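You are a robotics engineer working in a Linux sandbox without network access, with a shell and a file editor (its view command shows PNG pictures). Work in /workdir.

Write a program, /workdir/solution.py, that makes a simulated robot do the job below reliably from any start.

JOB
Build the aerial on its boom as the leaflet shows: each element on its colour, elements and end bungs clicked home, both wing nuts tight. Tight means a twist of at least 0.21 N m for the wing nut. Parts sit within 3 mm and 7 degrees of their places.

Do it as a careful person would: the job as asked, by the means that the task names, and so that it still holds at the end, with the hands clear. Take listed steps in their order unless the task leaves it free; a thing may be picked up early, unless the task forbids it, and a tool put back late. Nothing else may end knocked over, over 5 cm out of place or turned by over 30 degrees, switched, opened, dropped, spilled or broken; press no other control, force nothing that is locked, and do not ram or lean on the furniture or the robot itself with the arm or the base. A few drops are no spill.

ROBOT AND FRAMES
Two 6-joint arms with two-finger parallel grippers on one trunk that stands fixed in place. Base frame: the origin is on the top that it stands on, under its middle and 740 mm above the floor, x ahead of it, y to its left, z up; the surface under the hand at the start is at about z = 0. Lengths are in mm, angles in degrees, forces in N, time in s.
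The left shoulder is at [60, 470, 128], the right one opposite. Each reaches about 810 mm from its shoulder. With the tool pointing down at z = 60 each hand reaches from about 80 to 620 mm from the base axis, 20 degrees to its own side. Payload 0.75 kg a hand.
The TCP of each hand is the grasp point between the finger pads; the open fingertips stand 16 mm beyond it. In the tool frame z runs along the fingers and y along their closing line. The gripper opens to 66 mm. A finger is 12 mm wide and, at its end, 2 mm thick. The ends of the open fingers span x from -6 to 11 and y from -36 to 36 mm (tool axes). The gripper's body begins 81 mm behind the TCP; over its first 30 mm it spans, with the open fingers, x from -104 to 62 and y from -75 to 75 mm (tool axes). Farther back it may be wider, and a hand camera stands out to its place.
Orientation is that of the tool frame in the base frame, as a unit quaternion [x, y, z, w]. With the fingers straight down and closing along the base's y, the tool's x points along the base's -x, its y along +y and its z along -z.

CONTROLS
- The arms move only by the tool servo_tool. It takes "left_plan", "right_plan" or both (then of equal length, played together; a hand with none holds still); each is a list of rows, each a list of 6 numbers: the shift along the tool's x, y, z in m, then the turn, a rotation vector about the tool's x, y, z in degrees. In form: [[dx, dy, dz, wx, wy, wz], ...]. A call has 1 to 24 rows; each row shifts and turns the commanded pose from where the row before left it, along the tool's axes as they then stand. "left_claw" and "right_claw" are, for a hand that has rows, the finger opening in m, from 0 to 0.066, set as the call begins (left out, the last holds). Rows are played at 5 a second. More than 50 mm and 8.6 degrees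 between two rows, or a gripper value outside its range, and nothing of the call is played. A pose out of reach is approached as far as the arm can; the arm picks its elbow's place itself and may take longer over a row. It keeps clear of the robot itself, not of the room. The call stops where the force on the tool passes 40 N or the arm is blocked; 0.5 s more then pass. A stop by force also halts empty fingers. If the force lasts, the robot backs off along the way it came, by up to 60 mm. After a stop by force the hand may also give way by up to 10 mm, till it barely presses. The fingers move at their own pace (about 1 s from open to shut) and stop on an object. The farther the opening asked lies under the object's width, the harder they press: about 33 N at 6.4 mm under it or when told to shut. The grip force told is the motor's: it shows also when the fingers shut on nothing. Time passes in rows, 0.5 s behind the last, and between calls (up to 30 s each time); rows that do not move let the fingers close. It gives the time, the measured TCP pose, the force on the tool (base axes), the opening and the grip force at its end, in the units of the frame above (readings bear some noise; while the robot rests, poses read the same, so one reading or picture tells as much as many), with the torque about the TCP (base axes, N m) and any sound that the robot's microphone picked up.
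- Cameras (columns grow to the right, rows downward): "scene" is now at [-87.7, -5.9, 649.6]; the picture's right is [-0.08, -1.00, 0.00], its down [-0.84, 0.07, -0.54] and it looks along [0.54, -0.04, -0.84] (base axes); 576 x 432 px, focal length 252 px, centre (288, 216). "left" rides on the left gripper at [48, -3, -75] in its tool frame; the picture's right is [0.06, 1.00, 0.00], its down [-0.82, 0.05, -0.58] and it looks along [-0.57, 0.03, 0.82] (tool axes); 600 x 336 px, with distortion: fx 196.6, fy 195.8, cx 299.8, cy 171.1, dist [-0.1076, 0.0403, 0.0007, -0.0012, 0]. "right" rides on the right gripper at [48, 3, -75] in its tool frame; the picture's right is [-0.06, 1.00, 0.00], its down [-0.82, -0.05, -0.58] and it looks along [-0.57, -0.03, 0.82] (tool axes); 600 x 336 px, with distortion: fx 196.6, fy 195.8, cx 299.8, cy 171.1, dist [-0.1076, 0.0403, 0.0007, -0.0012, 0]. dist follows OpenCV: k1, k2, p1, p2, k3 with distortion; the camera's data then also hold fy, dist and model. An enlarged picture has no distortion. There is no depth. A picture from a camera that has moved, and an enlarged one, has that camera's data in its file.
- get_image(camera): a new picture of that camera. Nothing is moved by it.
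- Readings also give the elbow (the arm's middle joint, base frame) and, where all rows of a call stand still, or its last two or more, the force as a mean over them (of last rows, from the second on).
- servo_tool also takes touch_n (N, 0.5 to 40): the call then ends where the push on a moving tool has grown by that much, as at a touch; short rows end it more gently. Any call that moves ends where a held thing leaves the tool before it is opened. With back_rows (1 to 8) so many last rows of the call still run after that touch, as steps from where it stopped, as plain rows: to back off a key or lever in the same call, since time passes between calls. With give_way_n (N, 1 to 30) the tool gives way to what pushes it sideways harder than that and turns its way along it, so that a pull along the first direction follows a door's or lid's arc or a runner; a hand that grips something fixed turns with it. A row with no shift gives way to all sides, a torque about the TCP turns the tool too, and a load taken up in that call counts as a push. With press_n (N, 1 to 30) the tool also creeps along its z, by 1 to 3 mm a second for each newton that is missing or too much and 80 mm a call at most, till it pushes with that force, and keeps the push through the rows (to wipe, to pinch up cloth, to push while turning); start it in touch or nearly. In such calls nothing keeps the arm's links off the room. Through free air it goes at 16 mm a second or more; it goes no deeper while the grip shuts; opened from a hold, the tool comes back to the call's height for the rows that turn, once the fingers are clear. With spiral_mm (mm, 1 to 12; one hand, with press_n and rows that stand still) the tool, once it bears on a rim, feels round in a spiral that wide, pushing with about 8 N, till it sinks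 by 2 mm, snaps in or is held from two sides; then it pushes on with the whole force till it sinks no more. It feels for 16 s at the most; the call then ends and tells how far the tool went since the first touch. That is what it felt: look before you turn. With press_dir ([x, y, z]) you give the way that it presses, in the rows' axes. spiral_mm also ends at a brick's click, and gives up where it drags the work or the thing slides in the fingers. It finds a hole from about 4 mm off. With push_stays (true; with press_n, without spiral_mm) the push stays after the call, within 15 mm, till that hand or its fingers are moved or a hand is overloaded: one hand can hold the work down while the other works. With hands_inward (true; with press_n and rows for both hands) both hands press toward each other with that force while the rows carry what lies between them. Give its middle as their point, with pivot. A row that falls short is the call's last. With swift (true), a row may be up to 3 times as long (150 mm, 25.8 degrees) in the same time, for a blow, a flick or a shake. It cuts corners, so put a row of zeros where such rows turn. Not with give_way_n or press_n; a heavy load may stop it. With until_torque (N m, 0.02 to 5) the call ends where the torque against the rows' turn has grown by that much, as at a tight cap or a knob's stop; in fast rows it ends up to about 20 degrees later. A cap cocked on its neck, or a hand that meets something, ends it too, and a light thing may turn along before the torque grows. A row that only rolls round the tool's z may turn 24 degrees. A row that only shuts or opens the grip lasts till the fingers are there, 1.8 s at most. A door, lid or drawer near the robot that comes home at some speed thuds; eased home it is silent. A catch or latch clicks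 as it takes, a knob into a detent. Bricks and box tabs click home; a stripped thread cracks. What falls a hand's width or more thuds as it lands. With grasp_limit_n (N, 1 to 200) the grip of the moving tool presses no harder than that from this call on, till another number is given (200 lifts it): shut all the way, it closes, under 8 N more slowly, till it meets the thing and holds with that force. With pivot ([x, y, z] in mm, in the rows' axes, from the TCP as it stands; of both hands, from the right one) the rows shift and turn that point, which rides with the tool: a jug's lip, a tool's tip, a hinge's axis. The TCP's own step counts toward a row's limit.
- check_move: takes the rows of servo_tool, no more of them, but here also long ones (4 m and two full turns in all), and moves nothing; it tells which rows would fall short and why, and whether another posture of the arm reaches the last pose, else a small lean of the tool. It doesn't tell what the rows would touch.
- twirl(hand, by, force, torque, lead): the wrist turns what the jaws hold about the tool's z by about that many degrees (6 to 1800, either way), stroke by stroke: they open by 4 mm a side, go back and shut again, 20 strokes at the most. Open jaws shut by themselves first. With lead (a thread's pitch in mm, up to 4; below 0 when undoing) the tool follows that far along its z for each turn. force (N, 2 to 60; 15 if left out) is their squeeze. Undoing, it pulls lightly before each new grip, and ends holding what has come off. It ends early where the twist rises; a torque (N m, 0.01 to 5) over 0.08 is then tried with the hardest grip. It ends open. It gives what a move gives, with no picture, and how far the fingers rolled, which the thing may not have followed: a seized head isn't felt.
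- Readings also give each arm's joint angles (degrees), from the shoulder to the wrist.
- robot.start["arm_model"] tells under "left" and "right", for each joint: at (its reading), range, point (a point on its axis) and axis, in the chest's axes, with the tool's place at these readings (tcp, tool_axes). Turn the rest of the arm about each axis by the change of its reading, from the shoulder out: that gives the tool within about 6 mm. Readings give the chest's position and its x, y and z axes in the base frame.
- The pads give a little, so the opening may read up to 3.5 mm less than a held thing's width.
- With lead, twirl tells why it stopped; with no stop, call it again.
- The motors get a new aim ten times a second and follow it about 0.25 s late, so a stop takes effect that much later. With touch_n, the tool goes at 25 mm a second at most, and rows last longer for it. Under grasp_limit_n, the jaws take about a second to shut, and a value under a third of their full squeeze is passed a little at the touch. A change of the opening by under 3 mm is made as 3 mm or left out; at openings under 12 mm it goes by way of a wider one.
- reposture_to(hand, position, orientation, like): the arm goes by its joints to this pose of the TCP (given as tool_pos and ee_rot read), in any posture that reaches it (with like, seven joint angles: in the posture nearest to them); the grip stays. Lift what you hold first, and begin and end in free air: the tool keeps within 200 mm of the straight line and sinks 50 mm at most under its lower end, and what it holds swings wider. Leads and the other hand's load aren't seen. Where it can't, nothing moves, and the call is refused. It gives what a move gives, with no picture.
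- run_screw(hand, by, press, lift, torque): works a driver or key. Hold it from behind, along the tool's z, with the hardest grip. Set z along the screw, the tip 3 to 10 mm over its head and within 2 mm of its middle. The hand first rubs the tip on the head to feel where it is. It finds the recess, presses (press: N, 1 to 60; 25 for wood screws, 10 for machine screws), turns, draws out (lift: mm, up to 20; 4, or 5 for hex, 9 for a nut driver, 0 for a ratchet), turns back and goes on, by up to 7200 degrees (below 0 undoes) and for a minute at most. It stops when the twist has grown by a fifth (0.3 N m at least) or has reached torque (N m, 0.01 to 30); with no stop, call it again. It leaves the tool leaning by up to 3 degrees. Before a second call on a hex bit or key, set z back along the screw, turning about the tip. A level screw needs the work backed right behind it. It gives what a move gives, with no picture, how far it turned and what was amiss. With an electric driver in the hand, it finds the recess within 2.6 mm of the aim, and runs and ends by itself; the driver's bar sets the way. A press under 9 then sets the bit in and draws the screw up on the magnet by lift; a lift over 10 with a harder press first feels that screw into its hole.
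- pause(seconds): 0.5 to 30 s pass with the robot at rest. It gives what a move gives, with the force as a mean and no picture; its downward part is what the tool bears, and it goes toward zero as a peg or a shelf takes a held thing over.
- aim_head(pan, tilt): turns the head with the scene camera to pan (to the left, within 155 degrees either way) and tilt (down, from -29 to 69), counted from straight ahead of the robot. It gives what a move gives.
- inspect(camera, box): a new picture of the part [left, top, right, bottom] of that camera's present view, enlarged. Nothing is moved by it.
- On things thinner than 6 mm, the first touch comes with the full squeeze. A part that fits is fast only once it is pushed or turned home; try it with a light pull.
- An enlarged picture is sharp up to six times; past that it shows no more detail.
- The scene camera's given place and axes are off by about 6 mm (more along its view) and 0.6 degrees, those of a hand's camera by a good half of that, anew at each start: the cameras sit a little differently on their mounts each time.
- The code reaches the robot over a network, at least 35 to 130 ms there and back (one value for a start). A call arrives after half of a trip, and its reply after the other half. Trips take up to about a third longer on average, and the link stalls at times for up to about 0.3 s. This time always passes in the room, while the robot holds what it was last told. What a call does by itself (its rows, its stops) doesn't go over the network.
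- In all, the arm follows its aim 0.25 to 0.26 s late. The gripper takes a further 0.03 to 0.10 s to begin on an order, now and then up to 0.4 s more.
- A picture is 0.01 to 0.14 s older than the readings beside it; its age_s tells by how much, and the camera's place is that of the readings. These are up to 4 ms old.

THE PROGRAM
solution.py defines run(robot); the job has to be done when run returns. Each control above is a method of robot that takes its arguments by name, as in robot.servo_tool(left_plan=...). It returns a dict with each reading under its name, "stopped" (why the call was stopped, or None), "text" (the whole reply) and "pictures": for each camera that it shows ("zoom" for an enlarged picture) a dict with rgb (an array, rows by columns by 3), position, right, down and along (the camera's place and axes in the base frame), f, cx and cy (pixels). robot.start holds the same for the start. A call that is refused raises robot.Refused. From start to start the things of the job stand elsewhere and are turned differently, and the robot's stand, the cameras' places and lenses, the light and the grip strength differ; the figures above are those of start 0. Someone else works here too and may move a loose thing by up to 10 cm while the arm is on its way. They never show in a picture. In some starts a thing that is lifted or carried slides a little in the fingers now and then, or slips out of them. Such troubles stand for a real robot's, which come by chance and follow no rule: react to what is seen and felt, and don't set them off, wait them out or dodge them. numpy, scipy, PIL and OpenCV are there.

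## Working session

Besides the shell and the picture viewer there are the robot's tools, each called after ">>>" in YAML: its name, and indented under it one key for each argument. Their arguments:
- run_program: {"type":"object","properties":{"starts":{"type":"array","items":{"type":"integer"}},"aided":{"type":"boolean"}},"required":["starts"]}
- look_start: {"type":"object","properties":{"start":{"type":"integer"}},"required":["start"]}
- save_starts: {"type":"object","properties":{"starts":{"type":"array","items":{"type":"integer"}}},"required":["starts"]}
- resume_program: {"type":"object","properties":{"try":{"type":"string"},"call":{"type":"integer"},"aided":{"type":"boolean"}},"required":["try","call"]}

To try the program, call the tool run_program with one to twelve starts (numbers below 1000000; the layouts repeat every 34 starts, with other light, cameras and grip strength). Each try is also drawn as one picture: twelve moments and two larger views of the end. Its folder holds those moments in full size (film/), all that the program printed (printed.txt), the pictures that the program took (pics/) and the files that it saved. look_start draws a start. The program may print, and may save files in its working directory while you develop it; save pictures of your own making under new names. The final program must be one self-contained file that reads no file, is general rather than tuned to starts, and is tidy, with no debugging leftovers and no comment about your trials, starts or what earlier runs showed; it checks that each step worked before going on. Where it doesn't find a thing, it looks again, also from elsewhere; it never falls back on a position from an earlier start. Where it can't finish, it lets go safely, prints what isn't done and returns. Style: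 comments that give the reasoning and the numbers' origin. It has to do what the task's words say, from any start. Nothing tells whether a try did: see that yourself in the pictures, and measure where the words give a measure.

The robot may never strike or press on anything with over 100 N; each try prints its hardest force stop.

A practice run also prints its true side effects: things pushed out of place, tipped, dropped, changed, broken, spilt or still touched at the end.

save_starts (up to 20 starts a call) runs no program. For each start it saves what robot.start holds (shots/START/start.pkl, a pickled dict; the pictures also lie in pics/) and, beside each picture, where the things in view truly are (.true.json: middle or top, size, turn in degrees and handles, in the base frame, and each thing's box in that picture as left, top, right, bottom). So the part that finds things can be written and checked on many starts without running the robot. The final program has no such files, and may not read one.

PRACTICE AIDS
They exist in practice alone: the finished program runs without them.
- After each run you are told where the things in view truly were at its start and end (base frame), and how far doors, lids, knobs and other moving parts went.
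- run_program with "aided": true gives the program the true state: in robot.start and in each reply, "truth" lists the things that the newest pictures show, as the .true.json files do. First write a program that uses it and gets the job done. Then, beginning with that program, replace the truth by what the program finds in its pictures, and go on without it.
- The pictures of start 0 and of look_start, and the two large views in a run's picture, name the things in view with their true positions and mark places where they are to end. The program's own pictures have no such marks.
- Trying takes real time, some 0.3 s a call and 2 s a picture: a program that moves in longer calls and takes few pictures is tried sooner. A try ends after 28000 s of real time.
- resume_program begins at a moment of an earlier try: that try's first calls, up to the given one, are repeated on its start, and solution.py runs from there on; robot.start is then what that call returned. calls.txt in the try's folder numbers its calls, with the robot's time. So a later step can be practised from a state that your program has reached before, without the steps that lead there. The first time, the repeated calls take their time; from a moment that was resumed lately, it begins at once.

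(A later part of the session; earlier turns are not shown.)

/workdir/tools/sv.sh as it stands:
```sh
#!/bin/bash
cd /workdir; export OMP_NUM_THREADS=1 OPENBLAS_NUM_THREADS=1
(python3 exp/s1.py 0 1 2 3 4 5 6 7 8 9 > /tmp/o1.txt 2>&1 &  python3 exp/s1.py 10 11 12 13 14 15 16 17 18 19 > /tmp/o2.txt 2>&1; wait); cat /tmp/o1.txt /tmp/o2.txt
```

```bash
cd /workdir && cat src/70_bench.py
```

```text
# ---------------------------------------------------------------------------------------------
# The bench: what lies where, and how a hand looks at, takes and carries it
# ---------------------------------------------------------------------------------------------

SEEN = 0.38             # a hand's pictures bear out over 0.45 of a part's edges where it is


def leverage(offset):
    """Turns a small step of a body at one point into its step at a point `offset` from there."""
    lever = np.eye(6)
    lever[:3, 3:] = -np.radians(np.cross(np.eye(3), offset))
    return lever


def local_spread(pose, deviations):
    """Six deviations along and about a pose's own axes, as a covariance in base axes."""
    axes = np.kron(np.eye(2), pose[:3, :3])
    return axes @ np.diag(np.square(deviations)) @ axes.T


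class Bench:
    def __init__(self, robot):
        self.robot, self.things = robot, all_things()
        self.arms, self.head = [Arm(robot, side) for side in ("left", "right")], Head(robot)
        self.parts = [thing for thing in self.things.values() if thing.home]
        self.boom, self.cradle = self.things["boom"], self.things["cradle"]
        self.stand = joined([(self.boom.shape, np.eye(4)), (self.cradle.shape, np.eye(4))])

    def obstacles(self, *but, **options):
        but += tuple(arm.held for arm in self.arms)
        return Obstacles([thing for thing in self.things.values() if thing not in but], **options)

    def other(self, arm):
        return self.arms[arm is self.arms[0]]

    # --- moving about ---

    def way_to(self, arm, goal, margins=(18, 10, 4), opening=0):
        """Joint angles that go up, over and down to `goal`, no higher than they must: what slips
        then falls less. Near the leaflet, the turning is done nearer to the robot."""
        obstacles, start = self.obstacles(), arm.pose
        opening = max(arm.opening, opening)

        def over(pose, height):
            """The pose at a height, drawn toward the shoulder if it is out of reach there."""
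            inward = (arm.shoulder - pose)[:3, 3] * (1, 1, 0)
            for share in np.arange(0, 0.3, 0.02):
                via = raised(shift(*share * inward) @ pose, max(0, height - pose[2, 3]))
                if leeway(arm.joints_for(via)) > -2:
                    break
            return via

        def free(path, margin):
            if leeway(np.array(path)).min() < -4:
                return False
            halfway = [(a + b) / 2 for a, b in zip(path, path[1:])]
            for tool in map(arm.pose_at, path + halfway):
                if not (obstacles.arm_clear(arm, tool, opening, margin, margin, strict=False)
                        and (arm.held is None
                             or obstacles.clear(arm.held.shape, tool @ arm.grip, margin, margin))):
                    return False
            return True

        for margin, back, height in itertools.product(margins, (0, 70, 140), range(60, 341, 35)):
            stops = [over(pose, height) for pose in (start, shift(-back) @ start,
                                                     shift(-back) @ goal, goal)]
            ends = arm.joints_for(np.array(stops))
            if np.isfinite(ends).all():
                across = [ends[0]] + [joints for a, b in zip(ends, ends[1:]) if (a != b).any()
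                                      for joints in arm.sweep(a, b)]
                rise, fall = arm.line(start, stops[0]), arm.line(stops[-1], goal)
                if free(across, margin) and free(rise[1:] + [ends[0]], 0.5) and free(fall, 0.5):
                    return rise + across[1:] + fall
        return None

    def travel(self, arm, goal, **options):
        path = self.way_to(arm, goal, opening=options.get("opening", 0))
        if path is None:
            raise Trouble("no clear way for the %s hand" % arm.side)
        arm.run_path(path, **options)

    def park(self, arm):
        """Out of the other arm's way and of the scene camera's view."""
        parked = shift(250, 470 * arm.sign, 300) @ DOWN
        if apart(arm.pose, parked)[0] > 40:
            self.travel(arm, parked)

    def call_on(self, arm):
        self.park(self.other(arm))
        arm.note(self.robot.pause(seconds=0.5))

    # --- looking with a hand ---

    def hide_behind(self, view, arm, *but):
        """Tells a view what may stand in front of the things it is to find."""
        view.blockers = [(Shape(finger_solids(arm.opening)), view.tool, 1.5)]
        for thing in self.things.values():
            pose = view.tool @ arm.grip if thing is arm.held else thing.pose
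            if thing not in but and pose is not None:
                distance = thing.shape.distance(carry(inv(pose), [view.eye, view.tool[:3, 3]]))
                if distance.min() < 150:
                    view.blockers.append((thing.shape, pose, 1.5 if thing.seat is None else 0.5))

    def calibrate(self, arm):
        """Finds the arm's errors from views of the boom, which stays the frame of reference.

        One wrist joint is usually off by 3 to 5 degrees and the shoulder by up to 10 mm; once
        these are known, the readings hold to about 1 mm and 0.3 degrees."""
        stiffness = np.diag(1 / np.square([1, 1, 1, 3, 3, 3, 9, 9, 4, .4, .4, .1, 1, 1, 1, .3, .3, .3]))
        stand = self.stand

        def rates(joints):
            pose = arm.pose_at(joints)
            return np.array([gap(pose, arm.pose_at(joints, arm.errors + 0.01 * step)) / 0.01
                             for step in np.eye(18)]).T

        def measure(view, search):
            """The tool's true pose as this view tells it, and the weight of that."""
            view.tool = arm.pose_at(view.joints)
            view.frame = view.tool @ arm.mount
            self.hide_behind(view, arm, self.boom, self.cradle)
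            about = shift(*view.tool[:3, 3])
            if search:
                fit = locate([view], stand, [about @ turn(z=yaw) @ inv(about) @ self.boom.pose
                                             for yaw in np.arange(-6, 6.1, 1.5)],
                             20, (10, 10, 10, 3, 3, 3))
            else:
                fit = refine([view], stand, self.boom.pose, self.boom.pose, (4, 4, 4, 1, 1, 1))
            if not search: debug_view(view, [(stand, fit.pose)], 'calib %.2f' % fit.support) #DBG
            lever = leverage(carry(fit.pose, stand.middle) - about[:3, 3])
            scatter = np.linalg.inv(lever.T @ fit.weight @ lever + 1e-6 * np.eye(6))
            weight = np.linalg.inv(scatter + np.diag([.4, .4, .4, .15, .15, .15]) ** 2)
            return view.joints, self.boom.pose @ inv(fit.pose) @ view.tool, weight * (fit.support > 0.4)

        def solve(sightings):
            for round_ in range(6):
                normal, pull = stiffness.copy(), -stiffness @ arm.errors
                for joints, tool, weight in sightings:
                    miss, rate = gap(arm.pose_at(joints), tool), rates(joints)
                    weight = weight / (1 + (round_ > 0) * miss @ weight @ miss / 15)
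                    normal += rate.T @ weight @ rate
                    pull += rate.T @ weight @ miss
                arm.errors = arm.errors + np.linalg.solve(normal, pull)

        self.call_on(arm)
        obstacles, stations = self.obstacles(), []
        for x, yaw, lean in itertools.product(range(-220, 221, 55), range(0, 360, 45), (0, 35, -35)):
            tool = self.boom.pose @ shift(x, 0, BOOM_TOP) @ turn(z=yaw) @ DOWN @ turn(y=lean)
            tool = tool @ shift(-15, 0, -85)
            joints = arm.joints_for(tool)
            if leeway(joints) > 8 and obstacles.arm_clear(arm, tool, 66, 25, 70):
                stations.append((tool, rates(joints) / np.array([[1, 1, 1, .3, .3, .3]]).T))
        known, views, sightings = stiffness.copy(), [], []
        for count in range(7):
            # Each next station is the one that tells most about what is still unknown.
            stations.sort(key=lambda s: -np.linalg.slogdet(known + s[1].T @ s[1])[1])
            for tool, rate in stations:
                path = self.way_to(arm, tool, margins=(22,))
                if path is not None:
                    break
            else:
                raise Trouble("the %s hand can't get over the boom" % arm.side)
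            known += rate.T @ rate
            arm.run_path(path)
            if count == 0:
                arm.calibrate_mount()
            views.append(arm.picture([130, 10, 470, 200]))
            sightings.append(measure(views[-1], True))
            solve(sightings)
        sightings = [measure(view, False) for view in views]
        solve(sightings)
        print('calib', arm.side, arm.errors, [gap(arm.pose_at(j), t).round(1) for j, t, w in sightings], [bool(w.any()) for j,t,w in sightings]) #DBG
        if sum(weight.any() for _, _, weight in sightings) < 4:
            raise Trouble("the %s hand can't make out the boom" % arm.side)

    def spot(self, arm, part, reach=12.0):
        """Finds a part on the table in this hand's picture and keeps its pose; False if it can't."""
        low, high = np.maximum(part.shape.low, -45), np.minimum(part.shape.high, 90)
        view = arm.picture_of(carry(part.pose, box(*zip(low - reach, high + reach))))
        self.hide_behind(view, arm, part)
        fit = locate([view], part.shape, [part.pose], reach, part.kind.resting_spread)
        if fit.support < 0.6:
            other = recognise(view, part, carry(part.pose, part.kind.core.mean(0)), reach)
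            fit = other if other.support > 1.1 * fit.support else fit
        debug_view(view, [(part.shape, fit.pose)], 'spot %s %.2f' % (part.name, fit.support)); print('  spot', part.name, round(fit.support, 2), gap(part.pose, part.kind.nearest(fit.pose, part.pose))) #DBG
        if fit.support > SEEN:
            part.pose = part.kind.nearest(fit.pose, part.pose)
        return fit.support > SEEN

    def check_grip(self, arm):
        """Finds the held part in the fingers. They centre and square it, but it may slide or
        swing between them, and a wing nut may rock every way. False if it can't be made out."""
        part = arm.held
        if arm.empty:
            raise Trouble("the %s has slipped out" % part.name)
        view = arm.picture_of(carry(arm.pose, box(70, 70, (-25, 45))))
        self.hide_behind(view, arm, part)
        pose, tips = view.tool @ arm.grip, view.tool @ shift(*FINGERTIPS - 5 * Z)
        rock = max(1.5, part.kind.roll / 2)
        spread = local_spread(view.tool, (3, 1, 3, rock, 4, rock))
        fit = refine([view], part.shape, pose, pose, spread, (20, 10, 5, 3))
        slight = [sign * angle * Y for sign in SIDES for angle in (0, 6, 12, 20)][1:]
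        slight += [sign * part.kind.roll * axis for sign in SIDES for axis in (X, Z) if part.kind.roll]
        for swings, reach in ((slight, 9), (np.arange(-120, 121, 10)[:, None] * Y, 22)):
            other = locate([view], part.shape, [tips @ turn(*swing) @ inv(tips) @ pose
                                                for swing in swings], reach, spread, keep=6)
            print('  grip', part.name, round(fit.support, 2), round(other.support, 2), gap(arm.grip, inv(view.tool) @ fit.pose), gap(arm.grip, inv(view.tool) @ other.pose), arm.opening) #DBG
            fit = other if other.support > 1.1 * fit.support else fit
            if fit.support > 0.5:
                break
        debug_view(view, [(part.shape, fit.pose)], 'grip %s %.2f' % (part.name, fit.support)) #DBG
        if fit.support > SEEN:
            arm.grip = inv(view.tool) @ fit.pose
        return fit.support > SEEN

    # --- taking and putting down ---

    def take(self, move, part):
        arm, hold = move.arm, move.hold
        part.pose, way = move.taken, hold.tool
        self.call_on(arm)
        self.travel(arm, part.pose @ way @ shift(z=-LOOK_BACK), opening=hold.width + PLAY)
        for back in (20, 0):
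            if not self.spot(arm, part, 18 if back else 4):
                part.mirages.append(part.middle)
                part.pose = None
                raise Trouble("the %s is not where it was" % part.name)
            moved, turned = apart(move.taken, part.pose)
            if moved > 25 or turned > 12 + part.kind.roll:
                raise Trouble("the %s lies otherwise than it seemed" % part.name)
            goal = raised(part.pose @ way, headroom(part.pose @ way, arm.opening)) @ shift(z=-back)
            arm.move(goal, 8.0)
            arm.settle(goal, 1.5 if back else 0.8, 3.0 if back else 1.0)
        arm.open_to(hold.width - 3 if hold.use == "drag" else 0)
        print('  closed', arm.opening, hold.width, gap(goal, arm.pose)) #DBG
        if not hold.width - 5 < arm.opening < hold.width + 3:
            arm.open_to(hold.width + PLAY)
            arm.move(arm.pose @ shift(z=-LOOK_BACK))
            raise Trouble("the fingers missed the %s" % part.name)
        tool, obstacles = arm.pose, self.obstacles(part)
        arm.held, arm.grip, arm.width, part.mirages = part, inv(way), arm.opening, []
        ways = obstacles.ways_out(part, hold.use != "drag")
        way = obstacles.way_out(arm, tool, hold.width, itertools.islice(ways, 40))
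        if way is None:
            self.let_go(arm)
            raise Trouble("the %s is hemmed in" % part.name)
        arm.run_path([arm.joints_for(motion @ tool) for motion in way])
        if hold.use == "drag":
            self.let_go(arm)
        else:
            self.check_grip(arm)

    def let_go(self, arm, back=LOOK_BACK):
        part, arm.held = arm.held, None
        part.pose = arm.pose @ arm.grip
        arm.open_to(arm.opening + 10)
        arm.move(arm.pose @ shift(z=-back), 10.0)

    def put_down(self, arm, place):
        part = arm.held
        self.travel(arm, raised(place, 45) @ inv(arm.grip))
        self.check_grip(arm)
        tool = place @ inv(arm.grip)
        tool = raised(tool, max(1.0, headroom(tool, arm.opening + 10)))
        arm.move(tool, 8.0)
        arm.settle(tool, 2.0, 1.2, strict=False)
        self.let_go(arm)
        part.pose = place
        self.spot(arm, part)
```

```bash
cd /workdir && cat src/80_fit.py src/85_nuts.py
```

```text
# ---------------------------------------------------------------------------------------------
# Fitting the parts to the boom, which lies loose in its cradle and slides along it at 1 N
# ---------------------------------------------------------------------------------------------

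# Places tried for a hole that has 0.8 mm of play on its stud, in three rounds.
PECKS = [[0 * Z, *ring(0 * Z, UP, 1.2, 6)], [0 * Z, *ring(0 * Z, UP, 1.6, 8)], ring(0 * Z, UP, 2.6, 12)]
PUSHES = (4, 10, 15, 20, 24, 27, 30)        # N; push fits go home at 5 to about 25


class Fitter(Bench):

    def slide_boom(self, way):
        self.boom.pose = self.boom.pose @ shift(x=way)
        for part in self.parts:
            if part.seat is not None:
                part.pose = self.boom.pose @ part.seat

    def see_boom(self, arm, point, reach=8):
        """The boom's pose as this hand sees it round a point of it, true to 0.3 mm there.

        The mounted parts hide much of it, so they help to find it; but as some of them have
        play, the last fit is of the boom alone."""
        guess = self.boom.pose
        view = arm.picture_of(carry(guess, point + box(70 + 2 * reach, 50, (-20, 10))))
        near = [part for part in self.parts
                if part.seat is not None and abs(part.seat[0, 3] - point[0]) < 120]

        def fit_from(shape, start, deviations, reaches):
            lever = leverage(guess[:3, :3] @ (shape.middle - point))
            spread = lever @ local_spread(guess, deviations) @ lever.T
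            return refine([view], shape, start, start, spread, reaches)

        self.hide_behind(view, arm, self.boom, *near)
        aerial = joined([(self.boom.shape, np.eye(4))] + [(part.shape, part.seat) for part in near])
        fit = max((fit_from(aerial, guess @ shift(x, y), (3, 3, 1, .5, .4, .5), (12, 6, 3))
                   for x in range(-reach, reach + 1, 2) for y in (-1.5, 1.5)),
                  key=lambda fit: fit.support)
        print('  aerial', round(fit.support, 2), carry(inv(guess) @ fit.pose, point) - point, gap(guess, fit.pose)[3:]) #DBG
        if fit.support < SEEN:
            raise Trouble("the boom can't be made out")
        view.blockers += [(part.shape, fit.pose @ part.seat, 0.5) for part in near]
        fit = fit_from(self.boom.shape, fit.pose, (.7, .7, .5, .3, .3, .3), (4, 3))
        debug_view(view, [(self.boom.shape, fit.pose)], 'boom %.2f' % fit.support); print('  boom', round(fit.support, 2), carry(inv(guess) @ fit.pose, point) - point, gap(guess, fit.pose)[3:]) #DBG
        self.slide_boom((carry(inv(guess) @ fit.pose, point) - point)[0])
        return fit.pose

    def stations(self, part, seat, grip):
        """The tool's poses on the last of the way to a seat. A peg or stud is sighted from 32 mm
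        to one side, where the part does not hide it and the camera looks nearly straight down."""
        tool = self.boom.pose @ seat @ inv(grip)
        if part.home.tip is None:
            inward = self.boom.pose[:3, :3] @ seat[:3, 2]
            return [shift(*-22 * inward + 6 * Z) @ tool, tool]
        over = raised(tool, part.home.tip + 9 - seat[2, 3])
        return [shift(*tool[:3, :2] @ (-32, 8) * (1, 1, 0)) @ over, over, tool]

    def seat_for(self, arm, part, grip, things):
        """The seat that this arm reaches most easily with this grip among `things`, or None."""
        things = [thing for thing in things if thing not in (part, self.boom, self.cradle)]
        tall = Obstacles(things, above=62)      # the fingers work over all that is lower
        loose = Obstacles([thing for thing in things if thing.seat is None])
        width, best, most = abs(carry(grip, part.shape.solids[0])[:, 1]).max() * 2, None, 3
        for seat in part.home.seats:
            tools = self.stations(part, seat, grip)
            ease = min(leeway(arm.joints_for(np.array(tools))).min(), 30)
            if ease > most and tools[0][2, 2] < -0.85 and all(
                    tall.arm_clear(arm, tool, width + 10, 4) and loose.clear(part.shape, tool @ grip, 6)
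                    for tool in tools):
                best, most = seat, ease
        if best is not None and part.home.tip is None:
            return best if self.boom_hold(self.other(arm), best[0, 3], things) else None
        return best

    def sight(self, arm, seat):
        """Carries the held part over its peg or stud; gives the seat's pose in the base frame."""
        part = arm.held
        self.approach(arm, seat)
        place = self.see_boom(arm, np.array([seat[0, 3], 0, part.home.tip])) @ seat
        arm.move(raised(place, part.home.tip + 9 - seat[2, 3]) @ inv(arm.grip), 8.0)
        return place

    def approach(self, arm, seat):
        """Brings the held part to the first station, and sees that it still sits as it should."""
        part, station = arm.held, self.stations(arm.held, seat, arm.grip)[0]
        if apart(arm.pose, station)[0] < 45:
            arm.move(station, 8.0)
        else:
            self.travel(arm, station)
        if not self.check_grip(arm) or apart(station, self.stations(part, seat, arm.grip)[0])[1] > 20:
            raise Trouble("the %s has swung round in the fingers" % part.name)

    @staticmethod
    def short_of(arm, place):
        """How far the held part still has to go down."""
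        return (arm.pose @ arm.grip)[2, 3] - place[2, 3]

    def clip_on(self, arm, seat, _):
        """An element's legs meet the boom 9 mm over its seat and its peg 4 mm over it."""
        place = self.sight(arm, seat)
        tool = place @ inv(arm.grip)
        arm.move(raised(tool, 12), 4.0)
        arm.settle(raised(tool, 12), 0.5, 1.2)
        arm.move(tool, 2.0)
        for force in PUSHES:
            if arm.clicked or arm.reply["stopped"] or force > 4 and self.short_of(arm, place) > 7:
                break
            arm.push(tool, -force * Z)
            print('  push', force, gap(tool, arm.pose), arm.force, arm.clicked) #DBG
        ease(arm)
        arm.relieve()
        return arm.clicked

    def peck(self, arm, place, entry, offsets):
        """Lowers the held part from just over its stud's tip, which it meets `entry` above its
        place, till it has gone 4 mm past that. Gives the place at which it did, or None."""
        for tried in (shift(*offset) @ place for offset in offsets):
            tool = tried @ inv(arm.grip)
            arm.move(raised(tool, entry + 3), 4.0)
            arm.settle(raised(tool, entry + 3), 0.45, 1.2)
            arm.move(raised(tool, entry - 7), 2.0)
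            print('  peck', (tried - place)[:2, 3], gap(tool, arm.pose), 'past entry', round(entry - gap(tool, arm.pose)[2], 1), arm.force) #DBG
            if self.short_of(arm, place) > entry - 4 and arm.force[2] < 10:
                arm.push(raised(tool, entry - 7), -3 * Z)       # only the joints may have stuck
                ease(arm)
                print('   push', gap(tool, arm.pose), arm.force) #DBG
            if self.short_of(arm, place) < entry - 4:
                return tried
            arm.relieve()
        return None

    def slip_on(self, arm, seat, attempt):
        """Lowers a part over a stud, and presses it down with 4 N."""
        entry = arm.held.home.tip - arm.held.home.roof - seat[2, 3]
        place = self.peck(arm, self.sight(arm, seat), entry, PECKS[attempt])
        grip = arm.grip
        # The hand also sinks where the part has only given way in the fingers.
        if place is None or not self.check_grip(arm) or np.any(np.array(apart(grip, arm.grip)) > (3, 8)):
            return False
        # From here the stud guides the part, so the hand goes straight down from where it is.
        tool = place @ inv(grip)
        while self.short_of(arm, place) > 4 and arm.force[2] < 15:
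            arm.move(raised(tool, max(0, self.short_of(arm, place) - 14)), 3.0)
            print('  down', gap(tool, arm.pose), arm.force) #DBG
        arm.relieve()
        arm.push(tool, -4 * Z)
        print('  push', gap(tool, arm.pose), arm.force) #DBG
        down = self.short_of(arm, place) < 3
        ease(arm)
        return down

    def boom_hold(self, arm, busy, things):
        """A hold on the boom from above, well away from the other hand's work at x = `busy`."""
        obstacles = Obstacles([thing for thing in things if thing not in (self.boom, self.cradle)])
        choice = [hold for x in (120, 150, 95, 30, 0, 180, -30)
                  for hold in holds((-np.sign(busy) * x, 0, 33), Y, -Z, 15, leans=(15, -15))]
        for hold in sorted(choice, key=lambda hold: hold.use == "free"):
            tool = self.boom.pose @ hold.tool
            if leeway(arm.joints_for(tool)) > 8 and obstacles.can_take(arm, tool, hold, 6):
                return hold
        return None

    def hold_boom(self, arm, busy):
        hold = self.boom_hold(arm, busy, [thing for thing in self.things.values()
                                          if thing is not self.other(arm).held])
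        if hold is None:
            raise Trouble("the %s hand can't get at the boom" % arm.side)
        self.travel(arm, self.boom.pose @ hold.tool @ shift(z=-30), opening=15 + PLAY)
        tool = self.see_boom(arm, carry(hold.tool, FINGERTIPS) + 12 * Z) @ hold.tool
        arm.move(tool, 8.0)
        arm.settle(tool, 0.5, 1.5)
        arm.open_to(0)
        if not 10 < arm.opening < 18:
            raise Trouble("the %s hand missed the boom" % arm.side)

    def plug_in(self, arm, seat, _):
        """The helper holds the boom against the push. The spigot is 10 mm long."""
        helper, inward = self.other(arm), self.boom.pose[:3, :3] @ seat[:3, 2]
        end = np.array([np.sign(seat[0, 3]) * BOOM_END, 0, BOOM_AXIS])
        self.approach(arm, seat)
        self.hold_boom(helper, end[0])
        arm.note(helper.reply)
        for back in (20, 13):
            tool = self.see_boom(arm, end, 8 if back > 15 else 0) @ seat @ inv(arm.grip)
            arm.move(shift(*-back * inward) @ tool, 4.0)
            arm.settle(shift(*-back * inward) @ tool, 0.5, 0.6)
        arm.move(shift(*-5 * inward) @ tool, 1.5)
        print('  in', gap(tool, arm.pose)) #DBG
        helper.note(arm.reply)
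        brace = helper.pose
        for force in PUSHES:
            entered = (gap(arm.pose, tool) + gap(brace, helper.pose))[:3] @ inward < 8.5
            if arm.clicked or arm.reply["stopped"] or force > 15 and not entered:
                break
            strain({arm: arm.aim_for(tool, force * inward),
                    helper: helper.aim_for(brace, -force * inward - 2 * Z)})
            print('  push', force, gap(tool, arm.pose), gap(brace, helper.pose), arm.force, helper.force, arm.clicked) #DBG
        ease(arm, helper)
        arm.relieve()
        helper.note(arm.reply)
        self.slide_boom(gap(brace, helper.pose)[:3] @ self.boom.pose[:3, 0])
        if not arm.clicked:
            arm.move(shift(*-20 * inward) @ tool, 4.0)
        helper.open_to(15 + PLAY)
        helper.move(helper.pose @ shift(z=-LOOK_BACK), 10.0)
        arm.note(helper.reply)
        return arm.clicked

    def mount(self, arm):
        part = arm.held
        seat = self.seat_for(arm, part, arm.grip, self.things.values())
        if seat is None:
            raise Trouble("the %s can't be mounted as it is held" % part.name)
        fitting = (self.plug_in if part.home.tip is None else
                   self.clip_on if "element" in part.name else self.slip_on)
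        arm.clicked = False
        for attempt in range(len(PECKS)):
            if fitting(arm, seat, attempt):
                self.let_go(arm, 30)
                return self.check_seat(arm, part, seat)
            self.lift_off(arm)
        raise Trouble("the %s does not go home" % part.name)

    def lift_off(self, arm):
        """Draws the held part straight up off any peg or stud."""
        arm.relieve()
        part, pose = arm.held, inv(self.boom.pose) @ arm.pose @ arm.grip
        if part.home.tip is not None and abs(pose[1, 3]) < 30 and pose[2, 3] < part.home.tip + 5:
            arm.move(raised(arm.pose, part.home.tip + 10 - pose[2, 3]), 4.0)

    def check_seat(self, arm, part, seat):
        """Sees the part and the boom from the same place, so that the arm's errors drop out."""
        part.seat = seat
        self.slide_boom(0)
        boom = self.see_boom(arm, np.array([np.clip(seat[0, 3], -BOOM_END, BOOM_END), 0, BOOM_TOP]), 4)
        view = arm.picture_of(carry(boom @ seat, box(80, 80, (-5, 25))))
        self.hide_behind(view, arm, part)
        fit = locate([view], part.shape, [boom @ seat], 8, (3, 3, 3, 2, 2, 4))
        debug_view(view, [(part.shape, fit.pose)], 'seat %.2f' % fit.support); print('  seat', part.name, round(fit.support, 2), gap(seat, inv(boom) @ fit.pose)) #DBG
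        distance, angle = apart(boom @ seat, fit.pose)
        # What has clicked is home, and a wing nut sits askew till it is turned.
        if not arm.clicked and "nut" not in part.name and (fit.support < SEEN or distance > 3 or angle > 7):
            part.seat, part.pose = None, None
            if fit.support > SEEN:
                self.take_back(arm, part, fit.pose)
            raise Trouble("the %s is not in its place" % part.name)

    def take_back(self, arm, part, pose):
        """Takes a part again, in the grip that has just let it go."""
        tool = pose @ inv(arm.grip)
        arm.move(tool, 6.0)
        arm.settle(tool, 0.8, 1.0)
        arm.open_to(0)
        arm.held, part.pose = part, pose


# ---------------------------------------------------------------------------------------------
# Wing nuts: the fingertips, one each side of the boss, push the wings round like a fork
# ---------------------------------------------------------------------------------------------

FORK = 19.0             # the opening: 2.7 mm clear of the boss on each side
STROKE = 160.0          # the wrist rolls from this far one way to as far the other
# The twist grows by 0.009 N m a degree once the nut is down. The reading holds 0.03 N m of the
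# wrist's friction and 0.04 of noise, so twice the 0.21 that is asked leaves no doubt.
SNUG, TIGHT = 0.12, 0.42


class Fork:
    """The poses of a hand that rolls about its fingers, round a nut on its stud.

    Beside the reflector's upright there is no room for that unless the hand leans away."""

    def __init__(self, arm, nut, lean):
        self.arm, self.nut, self.axis = arm, nut, turn(*lean) @ DOWN
        # The lowest corner of a fingertip, 12.5 mm out, stays 2.5 mm over the nut's foot.
        self.depth = 11 - 2.5 - 12.5 * np.sin(np.radians(np.linalg.norm(lean)))
        self.axis = self.axis @ turn(z=-arm.joints_for(self.pose(0))[5])

    def pose(self, roll, back=0.0):
        """`roll` is the wrist's angle. The hand's axis crosses the nut's at the wings' middle."""
        return (shift(*carry(self.nut.pose, 11 * Z)) @ self.axis @ turn(z=roll)
                @ shift(z=self.depth - back) @ inv(shift(*FINGERTIPS)))

    def fits(self, obstacles):
        return all(obstacles.arm_clear(self.arm, self.pose(roll, back), FORK + 5, 2)
                   for roll in np.linspace(-STROKE, STROKE, 17) for back in (0, 25))

    def entry(self):
        """The first roll at which the fingers come down between the wings."""
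        wings = (inv(self.pose(0)) @ self.nut.pose)[:2, 0]
        return (np.degrees(np.arctan2(wings[1], wings[0])) + 10 + STROKE) % 180 - STROKE

    def roll_to(self, end, back=0.0, step=6.0, **options):
        start = self.arm.joints[5]
        rolls = np.linspace(start, end, int(abs(end - start) / step) + 2)[1:]
        stopped = self.arm.follow([self.arm.joints_for(self.pose(roll, back)) for roll in rolls],
                                  **options)
        if stopped and "force" in stopped:
            raise Trouble(stopped)
        return stopped or ""

    def twist(self):
        reply = self.arm.note(self.arm.robot.pause(seconds=0.5))
        return abs(self.arm.pose[:3, 2] @ reply[self.arm.side + "_torque"])

    def squeeze_tight(self):
        """A loose fork rides up over the wings at 0.3 N m; shut on the boss it does not."""
        self.arm.open_to(0)
        while self.arm.joints[5] < STROKE:
            before = self.arm.joints[5]
            self.roll_to(before + 6, step=3.0)
            print('   twist', self.arm.joints[5].round(), round(self.twist(), 2), self.arm.opening, self.arm.force, gap(self.pose(self.arm.joints[5]), self.arm.pose)) #DBG
            if self.twist() > TIGHT and self.twist() > TIGHT - 0.03:
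                return True
            if self.arm.joints[5] < before + 1:
                break
        return False

    def withdraw(self):
        self.arm.open_to(FORK + 4)
        self.roll_to(self.arm.joints[5] - 12)
        self.arm.move(self.pose(self.arm.joints[5], 25), 8.0)


class Screwer(Fitter):

    def fork_for(self, nut):
        """The most upright fork that has room, by the nearer arm if it can."""
        obstacles = self.obstacles(nut, self.boom, above=nut.pose[2, 3] + 4)
        arms = sorted(self.arms, key=lambda arm: apart(arm.shoulder, nut.pose)[0])
        for lean, arm, bearing in itertools.product((0, 12, 16, 20, 25), arms, (0, 30, -30, 180)):
            about = (self.boom.pose @ turn(z=bearing))[:3, 1]
            fork = Fork(arm, nut, -lean * about)
            if np.isfinite(fork.axis).all() and fork.fits(obstacles):
                print('  fork', arm.side, lean, bearing) #DBG
                return fork
        raise Trouble("no hand has room to turn the %s" % nut.name)

    def see_nut(self, arm, nut):
        """A nut on its stud shows how its wings stand, and where the boom has slid to."""
        view = arm.picture_of(carry(nut.pose, box(56, 56, (-5, 25))))
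        self.hide_behind(view, arm, nut, self.boom)
        fit = locate([view], nut.shape, [nut.pose @ turn(z=yaw) for yaw in range(0, 180, 12)], 8,
                     (3, 3, 2, 0.5, 0.5, 8), keep=6)
        debug_view(view, [(nut.shape, fit.pose)], 'nut %.2f' % fit.support); print('  nut %.2f' % fit.support, carry(inv(self.boom.pose), fit.pose[:3, 3]), 'yaw %.0f' % np.degrees(np.arctan2(fit.pose[1, 0], fit.pose[0, 0]))) #DBG
        if fit.support < 0.3:
            raise Trouble("the %s is not to be seen on its stud" % nut.name)
        self.slide_boom((inv(self.boom.pose) @ fit.pose)[0, 3] - nut.seat[0, 3])
        nut.pose = fit.pose

    def tighten(self, nut):
        """Half a turn a stroke; a nut has about six turns to go."""
        fork = self.fork_for(nut)
        arm = fork.arm
        self.call_on(arm)
        self.travel(arm, fork.pose(0, 45), opening=FORK + 4)
        arm.move(fork.pose(0, 25), 8.0)
        for _ in range(26):
            self.see_nut(arm, nut)
            entry = fork.entry()
            fork.roll_to(entry, 25, 7.5, opening=FORK)
            for back in (25, 0):
                arm.move(fork.pose(entry, back), 6.0)
                arm.settle(fork.pose(entry, back), 1.0, 1.2 + back / 10)
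            snug = "torque" in fork.roll_to(min(entry + 235, STROKE), until_torque=SNUG)
            print('  stroke', round(entry), arm.joints[5].round(), snug, gap(fork.pose(arm.joints[5]), arm.pose)) #DBG
            tight = snug and fork.squeeze_tight()
            fork.withdraw()
            if tight:
                return self.see_nut(arm, nut)
        raise Trouble("the %s does not come tight" % nut.name)
```

```bash
cd /workdir && cat src/90_job.py exp/dbg.py exp/state.py; (tools/sv.sh > /tmp/sv_all.txt 2>&1 &)
```

```text
# ---------------------------------------------------------------------------------------------
# The job: look, choose the next move, make it, and look again
# ---------------------------------------------------------------------------------------------

HEAD_AIMS = ((-8, 58), (15, 52), (-30, 52))     # the first takes in all that the arms reach
ELBOW_ROOM = Kind(Shape([(rod((0, 0, 0), (0, 0, 30), 60), "")]), spacing=8.0)


class Builder(Screwer):

    # --- finding things ---

    def find_bench(self):
        for arm in self.arms:
            self.park(arm)
        leaflet = self.things["leaflet"]
        for aim in HEAD_AIMS:
            self.head.aim(*aim)
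            views = [self.head.picture_of(patch) for patch in PATCHES]
            self.boom.pose = self.cradle.pose = find_boom(self.head, views, self.stand)
            leaflet.pose = find_leaflet(self.head, leaflet)
            if self.boom.pose is not None and leaflet.pose is not None:
                break
        else:
            raise Trouble("the boom and the leaflet are not to be found")
        self.seek(self.head, views)
        for arm in self.arms:
            self.calibrate(arm)
        if self.missing():
            self.look_round()

    def missing(self):
        return [part for part in self.parts if part.pose is None]

    def seek(self, camera, views):
        search(camera, views, self.missing(), self.things.values())

    def survey(self):
        """Anything loose may have been moved meanwhile: what is gone is searched for."""
        for arm in self.arms:
            self.park(arm)
        views = [self.head.picture_of(patch) for patch in PATCHES]
        lost = set(self.missing())
        for part in self.parts:
            if part.seat is None and part.pose is not None:
                for view in views:
                    view.blockers = [(thing.shape, thing.pose, 2.0) for thing in self.things.values()
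                                     if thing is not part and thing.pose is not None]
                    view.blockers.append((ROBOT_FEET, np.eye(4), 0.0))
                share = painted_share(views, part, part.pose)
                if share is not None and share < 0.3:
                    print('  gone', part.name, share) #DBG
                    part.pose = None
        for view in views:
            view.blockers = [(ROBOT_FEET, np.eye(4), 0.0)]
        self.seek(self.head, views)
        if set(self.missing()) - lost:
            self.look_round()

    def look_round(self):
        """The hands look where the scene camera can't: behind the boom and the robot's feet."""
        behind = self.boom.pose[0, 3] - 10
        for x, y, yaw in ((behind, 110, 0), (260, 470, 180), (behind, 400, 0), (130, 130, 0)):
            for arm in self.arms[::-1]:
                tool = shift(x, y * arm.sign, 200) @ turn(z=yaw) @ DOWN
                tool = next((tool @ turn(z=roll) for roll in (0, 20, -20)
                             if leeway(arm.joints_for(tool @ turn(z=roll))) > 0), None)
                if not self.missing() or tool is None:
                    continue
                self.call_on(arm)
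                path = self.way_to(arm, tool)
                if path is not None:
                    arm.run_path(path, opening=66)
                    view = arm.picture([110, 0, 490, 213])
                    self.hide_behind(view, arm, *self.things.values())
                    self.seek(arm, [view])

    def look_closely(self, part):
        """The scene camera may be wrong by some mm, or about the way a small part lies."""
        tools = [shift(*part.middle[:2], 110) @ turn(z=yaw) @ DOWN @ turn(y=lean)
                 for lean in (0, 25) for yaw in range(0, 360, 45)]
        for arm, tool in sorted(itertools.product(self.arms, tools),
                                key=lambda pair: -min(leeway(pair[0].joints_for(pair[1])), 10)):
            if self.way_to(arm, tool) is not None:
                self.call_on(arm)
                self.travel(arm, tool, opening=66)
                if not self.spot(arm, part, 18):
                    part.mirages.append(part.middle)
                    part.pose = None
                return

    def find(self, part):
        """Looks again, then from elsewhere, and at last also where it seemed to be in vain."""
        self.survey()
        if part.pose is None:
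            self.look_round()
        if part.pose is None:
            part.mirages = []
            self.survey()
        if part.pose is None:
            raise Trouble("the %s is not to be found" % part.name)

    # --- choosing a move ---

    def built(self, parts):
        """Stand-ins for these parts as they will be once they are mounted."""
        ghosts = [Thing(part.name, part.kind) for part in parts if part.seat is None]
        for ghost in ghosts:
            ghost.seat = self.things[ghost.name].home.seats[0]
            ghost.pose = self.boom.pose @ ghost.seat
        return ghosts

    def trapped(self, part):
        """Whether the parts that come before this one would keep the hands from it."""
        ghosts = self.built(self.parts[:self.parts.index(part)])
        if Obstacles(ghosts).tree.query(part.middle)[0] > part.shape.radius + 120:
            return False
        fixed = [thing for thing in self.things.values() if thing.seat is not None or not thing.home]
        route = Route(self.arms, part, Obstacles(fixed + ghosts), 6)
        return not any(route.liftable(*taking) for taking in route.takings()
                       if route.grips[taking[0]][1].use != "drag")

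    def move_of(self, part, making_way_for=None, without=()):
        """The next move of a part toward its seat, or aside if it is making way for another."""
        things = [thing for thing in self.things.values() if thing is not part and thing not in without]
        later, among = None, things
        if making_way_for is not None:
            ghosts = self.built(self.parts[:self.parts.index(part)])
            among = [thing for thing in things if thing.seat is not None or not thing.home]
            later = Obstacles(things + ghosts + self.elbow_room(making_way_for))
        for margin in (5, 2):
            move = Route(self.arms, part, Obstacles(things), margin, later).next_move(
                self.boom.pose @ part.home.seats[0],
                lambda arm, grip: self.seat_for(arm, part, grip, among) is not None)
            if move is not None:
                return move
        return None

    @staticmethod
    def elbow_room(part):
        """A stand-in for the space that a hand needs round a part."""
        room = Thing("room", ELBOW_ROOM)
        room.pose = shift(*part.middle[:2])
        return [room]

    def next_move(self, part, making_way_for=None, waiting=()):
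        """Gives a part and its move: this part, or else the loose one that is in its way."""
        move = self.move_of(part, making_way_for)
        if move is not None:
            return part, move
        places = np.array([part.middle, carry(self.boom.pose @ part.home.seats[0], part.shape.middle)])
        others = [other for other in self.parts if other.seat is None and other.pose is not None
                  and other is not part]
        room = {other: other.shape.distance(carry(inv(other.pose), places)).min() for other in others}
        others = sorted((other for other in others if room[other] < part.shape.radius + 150), key=room.get)
        for count, other in enumerate(others):
            if other not in waiting and self.move_of(part, making_way_for, others[:count + 1]):
                return self.next_move(other, part, (*waiting, part))
        raise Trouble("no hand can get at the %s" % part.name)

    def choose(self, part):
        """Parts that would be trapped are put aside first, while they can still be reached."""
        if part.home.tip is not None:
            for other in self.parts[self.parts.index(part) + 1:]:
                if other.pose is not None and self.trapped(other):
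                    try:
                        return self.next_move(other, other)
                    except Trouble:
                        pass                # there may be room for it when more is mounted
        try:
            return self.next_move(part)
        except Trouble:
            self.look_closely(part)
            raise

    # --- making it ---

    def recover(self):
        """Draws the hands back from whatever they were at, and puts down what they hold."""
        ease(*self.arms)
        for arm in self.arms:
            arm.note(self.robot.pause(seconds=0.5))
            arm.relieve()
            if arm.held is not None and arm.empty:
                arm.held.pose, arm.held = None, None
            if arm.held is not None:
                self.lift_off(arm)
            elif arm.pose[2, 3] < 130:
                arm.open_to(arm.opening + 8)
                arm.move(arm.pose @ shift(z=-30), 8.0)
        for arm in self.arms:
            part = arm.held
            if part is not None:
                self.check_grip(arm)
                part.pose = arm.pose @ arm.grip
                place = Route(self.arms, part, self.obstacles(), 2).place_for_held(arm)
                if place is None:
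                    raise Trouble("there is no room to put the %s down" % part.name)
                self.put_down(arm, place)

    def advance(self, part):
        """Makes the next move toward fitting a part; True once that is done."""
        if part.seat is None:
            self.find(part)
            moved, move = self.choose(part)
            print('MOVE', self.robot.n, moved.name, move.arm.side, [h is move.hold for h in moved.kind.holds].index(True), move.hold.use, moved.middle.round(), 'mount' if move.put is None else move.put[:2, 3].round()) #DBG
            self.take(move, moved)
            if move.put is not None:
                if move.arm.held is not None:
                    self.put_down(move.arm, move.put)
                return False
            self.mount(move.arm)
        if "nut" in part.name:
            self.tighten(part)
        return True

    def install(self, part):
        """Up to 30 moves, 9 of which may go wrong. A ValueError is a pose that has no solution."""
        troubles, upset = 0, False
        for _ in range(30):
            try:
                if upset:
                    self.recover()
                upset = False
                save_state(self, self.robot) #DBG
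                if self.advance(part):
                    return
            except (Trouble, self.robot.Refused, ValueError) as trouble:
                print("Trying again:", trouble)
                if not isinstance(trouble, Trouble): __import__('traceback').print_exc(file=__import__('sys').stdout) #DBG
                troubles, upset = troubles + 1, True
                if troubles > 9:
                    break
                if troubles > DEBUG_TROUBLES: break #DBG
        raise Trouble("the %s can't be fitted" % part.name)

    def finish(self):
        """Leaves the hands empty and clear."""
        for step in (self.recover, *(functools.partial(self.park, arm) for arm in self.arms)):
            try:
                step()
            except (Trouble, self.robot.Refused, ValueError) as trouble:
                print("While clearing away:", trouble)


def run(robot):
    robot = Spy(robot) #DBG
    builder, done = load_state(robot, RESUME) if RESUME else Builder(robot), [] #DBG
    #REAL builder, done = Builder(robot), []
    try:
        if not RESUME: builder.find_bench() #DBG
        #REAL builder.find_bench()
        for part in builder.parts:
            if RESUME and part.seat is not None and 'nut' not in part.name: done.append(part); continue #DBG
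            builder.install(part)
            done.append(part)
    except (Trouble, robot.Refused, ValueError) as trouble:
        print("Stopped:", trouble)
    builder.finish()
    save_state(builder, robot) #DBG
    left = [part.name for part in builder.parts if part not in done]
    print("Not done: " + ", ".join(left) if left else "The aerial is built.")

import os
np.set_printoptions(precision=2, suppress=True, linewidth=200)
_dbg=[0]
def debug_view(view,items,label):
    im=view.rgb.copy()
    for n,(shape,pose) in enumerate(items):
        for u in Outline(view,shape,pose,spacing=4,limit=1500).pixels:
            x,y=np.round(u).astype(int); im[y,x]=[(0,255,0),(255,0,255),(0,255,255),(255,255,0)][n%4]
    _dbg[0]+=1; cv2.putText(im,'%d %s'%(_dbg[0],label),(3,14),0,.5,(255,255,0),1)
    cv2.imwrite('v%03d.jpg'%_dbg[0],im[...,::-1],[1,88]); print('[v%d]'%_dbg[0],end='')
    if KEEP_VIEWS: pickle.dump(dict(label=label,rgb=cv2.imencode('.png',view.rgb)[1],focal=view.focal,centre=view.centre,frame=view.frame,pose=items[0][1],blockers=[(s.solids,p,m) for s,p,m in view.blockers]),open('v%03d.pkl'%_dbg[0],'wb'))
KEEP_VIEWS=True
import pickle, re
class Spy:
    """logs every call"""
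    KNOWN=('tool_pos','ee_rot','wrist_force','torque','gripper_width','gripper_force','joint angles','elbow','chest','head pan','time','text','pictures','stopped','truth','joints allow','mean force','stops so far')
    def __init__(s,robot):
        s._r=robot; s.start=robot.start; s.Refused=robot.Refused; s.n=0; s.f=open('log.txt','w'); s.loud=False; s.truth={}; s.t=0
    def __getattr__(s,name):
        fn=getattr(s._r,name)
        def call(**kw):
            r=fn(**kw); s.n+=1
            o={k:(len(v) if k.endswith('plan') else np.round(v,3).tolist() if isinstance(v,(float,list,tuple,np.ndarray)) else v) for k,v in kw.items()}
            line='#%d [%.0f] %s %s'%(s.n,_time.time()-_t0,name,o)
            sides=[h for h in('left','right') if h+'_plan' in kw or kw.get('hand')==h]
            for h in sides:
                line+=' t=%.0f p=%s q=%s F=%s T=%s w=%.1f g=%.0f'%(r['time'],np.array(r[h+'_tool_pos']),np.array(r[h+'_joint angles']),np.array(r.get(h+'_mean force',r[h+'_wrist_force'])),np.array(r[h+'_torque']),r[h+'_gripper_width'],r[h+'_gripper_force'])
            extra={k:v for k,v in r.items() if not any(x in k for x in s.KNOWN) and k not in('age_s',)}
            if extra: line+=' EXTRA %s'%extra
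            if r.get('stopped'): line+=' STOP '+r['stopped']
            told=[l for l in r['text'].split('\n') if not re.match(r'(time|left|right|chest|head pan|truth|stops so|stopped)',l.strip())] if name not in('inspect','get_image') else []
            told=[l for l in told if l.strip() and not re.match(r'\s*(played|all) ',l)]
            s.f.write(line+' | '+' / '.join(told)[:600]+'\n'); s.f.flush()
            if s.loud and name not in('inspect','get_image') or 'passed its limit' in (r.get('stopped') or ''): print('   ',line,'|',' / '.join(told)[:400])
            s.last=r; s.t=r.get('time',s.t)
            return r
        return call

import time as _time
_t0=_time.time()
def tell(robot,*names,cam='scene'):
    r=robot.get_image(camera=cam); tr=r.get('truth') or []; tr=tr['things'] if isinstance(tr,dict) else tr
    for t in tr:
        if any(n in t['name'] for n in names): print('   TRUTH',t['name'],t['centre'],t['yaw'],t.get('tilt'),{k:v for k,v in t.items() if k not in('name','centre','yaw','tilt','box','size')})
def save_state(b,robot):
    pickle.dump(({k:(t.pose,t.seat) for k,t in b.things.items()},[{k:(v.name if k=='held' and v else v) for k,v in a.__dict__.items() if k!='robot'} for a in b.arms],robot.n,(b.head.error,b.head.lens),
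       {k:v for k,v in b.__dict__.items() if k not in('robot','things','arms','head','parts','boom','cradle','stand')}),open('state%d.pkl'%robot.n,'wb'))
    print('STATE',robot.n,'wall %.0f'%(_time.time()-_t0),'cpu %.0f'%_time.process_time(),'sim %.0f'%getattr(robot,'t',0))
def load_state(robot,path):
    T,A,robot.n,H,rest=pickle.load(open(path,'rb'))
    real=Arm.__init__
    def fake(self,robot,side): pass
    Arm.__init__=fake; b=Builder(robot); Arm.__init__=real
    for k,(p,s) in T.items(): b.things[k].pose,b.things[k].seat=p,s
    b.head.error,b.head.lens=H; b.__dict__.update(rest)
    r=robot.pause(seconds=.5)
    for a,d in zip(b.arms,A):
        a.clicked=False; a.__dict__.update(d); a.robot=robot; a.held=b.things.get(a.held); a.note(r)
    return b
RESUME=None
DEBUG_TROUBLES=4
```

```bash
cd /workdir && cat exp/s1.py; sleep 420; cat /tmp/sv_all.txt /tmp/o1.txt /tmp/o2.txt | head -150
```

```text
exec(open('/workdir/tools/dev.py').read())
import io, contextlib
DV=[]
def debug_view(view,items,label): pass
class FakeHead:
    def __init__(s,st):
        s.pics=[loadpic(f) for f in sorted(glob.glob(f'/workdir/runs/02[23]_start{st}/pics/*zoom.png'))]; s.error=np.eye(4); s.n=0
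        s.wide=loadpic(sorted(glob.glob(f'/workdir/runs/02[23]_start{st}/pics/*scene.png'))[-1])
    def view(s,p):
        v=View(p); v.frame=v.frame@s.error; v.blockers=[(ROBOT_FEET,np.eye(4),0.)]; return v
    def picture_of(s,pts):
        s.n+=1; V=[s.view(p) for p in s.pics]
        if np.ptp(pts[:,2])>200: return V[-1]
        c=pts.mean(0); v=max(V[:8],key=lambda v:(np.minimum(v.project(c),v.size-v.project(c))/v.size).min())
        return v if v.shows(c[None],20)[0] or 1 else s.view(s.wide)
def survey(st):
    things=all_things(); h=FakeHead(st); views=[h.view(p) for p in h.pics[:8]]
    stand=Shape([(s,'') for k in('boom','cradle') for s in things[k].shape.solids])
    things['boom'].pose=things['cradle'].pose=find_boom(h,views,stand); things['leaflet'].pose=find_leaflet(h,things['leaflet'])
    T=list(things.values()); search(h,views,T[:13],T[13:])
    return things,h
if __name__=='__main__':
  for st in map(int,sys.argv[1:]):
    t=time.time(); buf=io.StringIO(); DV.clear()
    with contextlib.redirect_stdout(buf): things,h=survey(st)
    L=buf.getvalue().split('\n'); open(f'/tmp/sv{st}.txt','w').write(buf.getvalue())
    print(st,'%.0fs'%(time.time()-t),h.n,'pics',L[0][:10],L[1][:17],'missing',[k for k,x in things.items() if x.pose is None],'boom',things['boom'].pose[:2,3].round())
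    pickle.dump({k:x.pose for k,x in things.items()},open(f'/workdir/exp/sv{st}.pkl','wb'))
    v=h.view(h.wide); v.blockers=[]; Image.fromarray(overlay(v,[(x.shape,x.pose) for x in things.values() if x.pose is not None],2)[80:760]).save(f'/tmp/sv{st}.png')
    f=f'/workdir/shots/{st}/pics/000_scene.true.json'
    tr=json.load(open(f))['things'] if glob.glob(f) else []
    if tr:
        tb=[x for x in tr if 'boom' in x['name']][0]; C=shift(*tb['centre'][:2])@turn(z=tb['yaw'])@inv(things['boom'].pose); P=np.array([x['centre'] for x in tr])
        print('   ',{k[:9]:np.linalg.norm((P-carry(C,x.middle))[:,:2],axis=1).min().round(1).item() for k,x in things.items() if x.pose is not None})
```

```bash
cd /workdir && ps aux | grep s1.py | head; cat /tmp/sv_all.txt; ls -la /tmp/o1.txt /tmp/o2.txt /tmp/sv*.txt | head -30
```

```text
agent     7189  0.0  0.0   4320  2664 ?        S    22:11   0:00 grep s1.py
-rw-r--r-- 1 agent agent    0 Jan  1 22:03 /tmp/o1.txt
-rw-r--r-- 1 agent agent    0 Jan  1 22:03 /tmp/o2.txt
-rw-r--r-- 1 agent agent 1391 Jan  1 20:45 /tmp/sv.txt
-rw-r--r-- 1 agent agent 2693 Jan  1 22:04 /tmp/sv0.txt
-rw-r--r-- 1 agent agent 1849 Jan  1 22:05 /tmp/sv1.txt
-rw-r--r-- 1 agent agent 2118 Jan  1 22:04 /tmp/sv10.txt
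-rw-r--r-- 1 agent agent 1967 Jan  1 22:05 /tmp/sv11.txt
-rw-r--r-- 1 agent agent 2332 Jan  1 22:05 /tmp/sv12.txt
-rw-r--r-- 1 agent agent 1989 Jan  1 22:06 /tmp/sv13.txt
-rw-r--r-- 1 agent agent 3466 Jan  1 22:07 /tmp/sv14.txt
-rw-r--r-- 1 agent agent 1979 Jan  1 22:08 /tmp/sv15.txt
-rw-r--r-- 1 agent agent 1942 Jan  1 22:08 /tmp/sv16.txt
-rw-r--r-- 1 agent agent 2096 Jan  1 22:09 /tmp/sv17.txt
-rw-r--r-- 1 agent agent 2820 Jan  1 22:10 /tmp/sv18.txt
-rw-r--r-- 1 agent agent 2446 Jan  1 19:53 /tmp/sv19.txt
-rw-r--r-- 1 agent agent 2064 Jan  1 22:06 /tmp/sv2.txt
-rw-r--r-- 1 agent agent 2116 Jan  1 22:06 /tmp/sv3.txt
-rw-r--r-- 1 agent agent 3052 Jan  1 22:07 /tmp/sv4.txt
-rw-r--r-- 1 agent agent 2512 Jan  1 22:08 /tmp/sv5.txt
-rw-r--r-- 1 agent agent 2766 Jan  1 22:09 /tmp/sv6.txt
-rw-r--r-- 1 agent agent 2311 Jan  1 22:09 /tmp/sv7.txt
-rw-r--r-- 1 agent agent 2877 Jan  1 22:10 /tmp/sv8.txt
-rw-r--r-- 1 agent agent 2674 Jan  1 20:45 /tmp/sv9.txt
-rw-r--r-- 1 agent agent    0 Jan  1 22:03 /tmp/sv_all.txt
```

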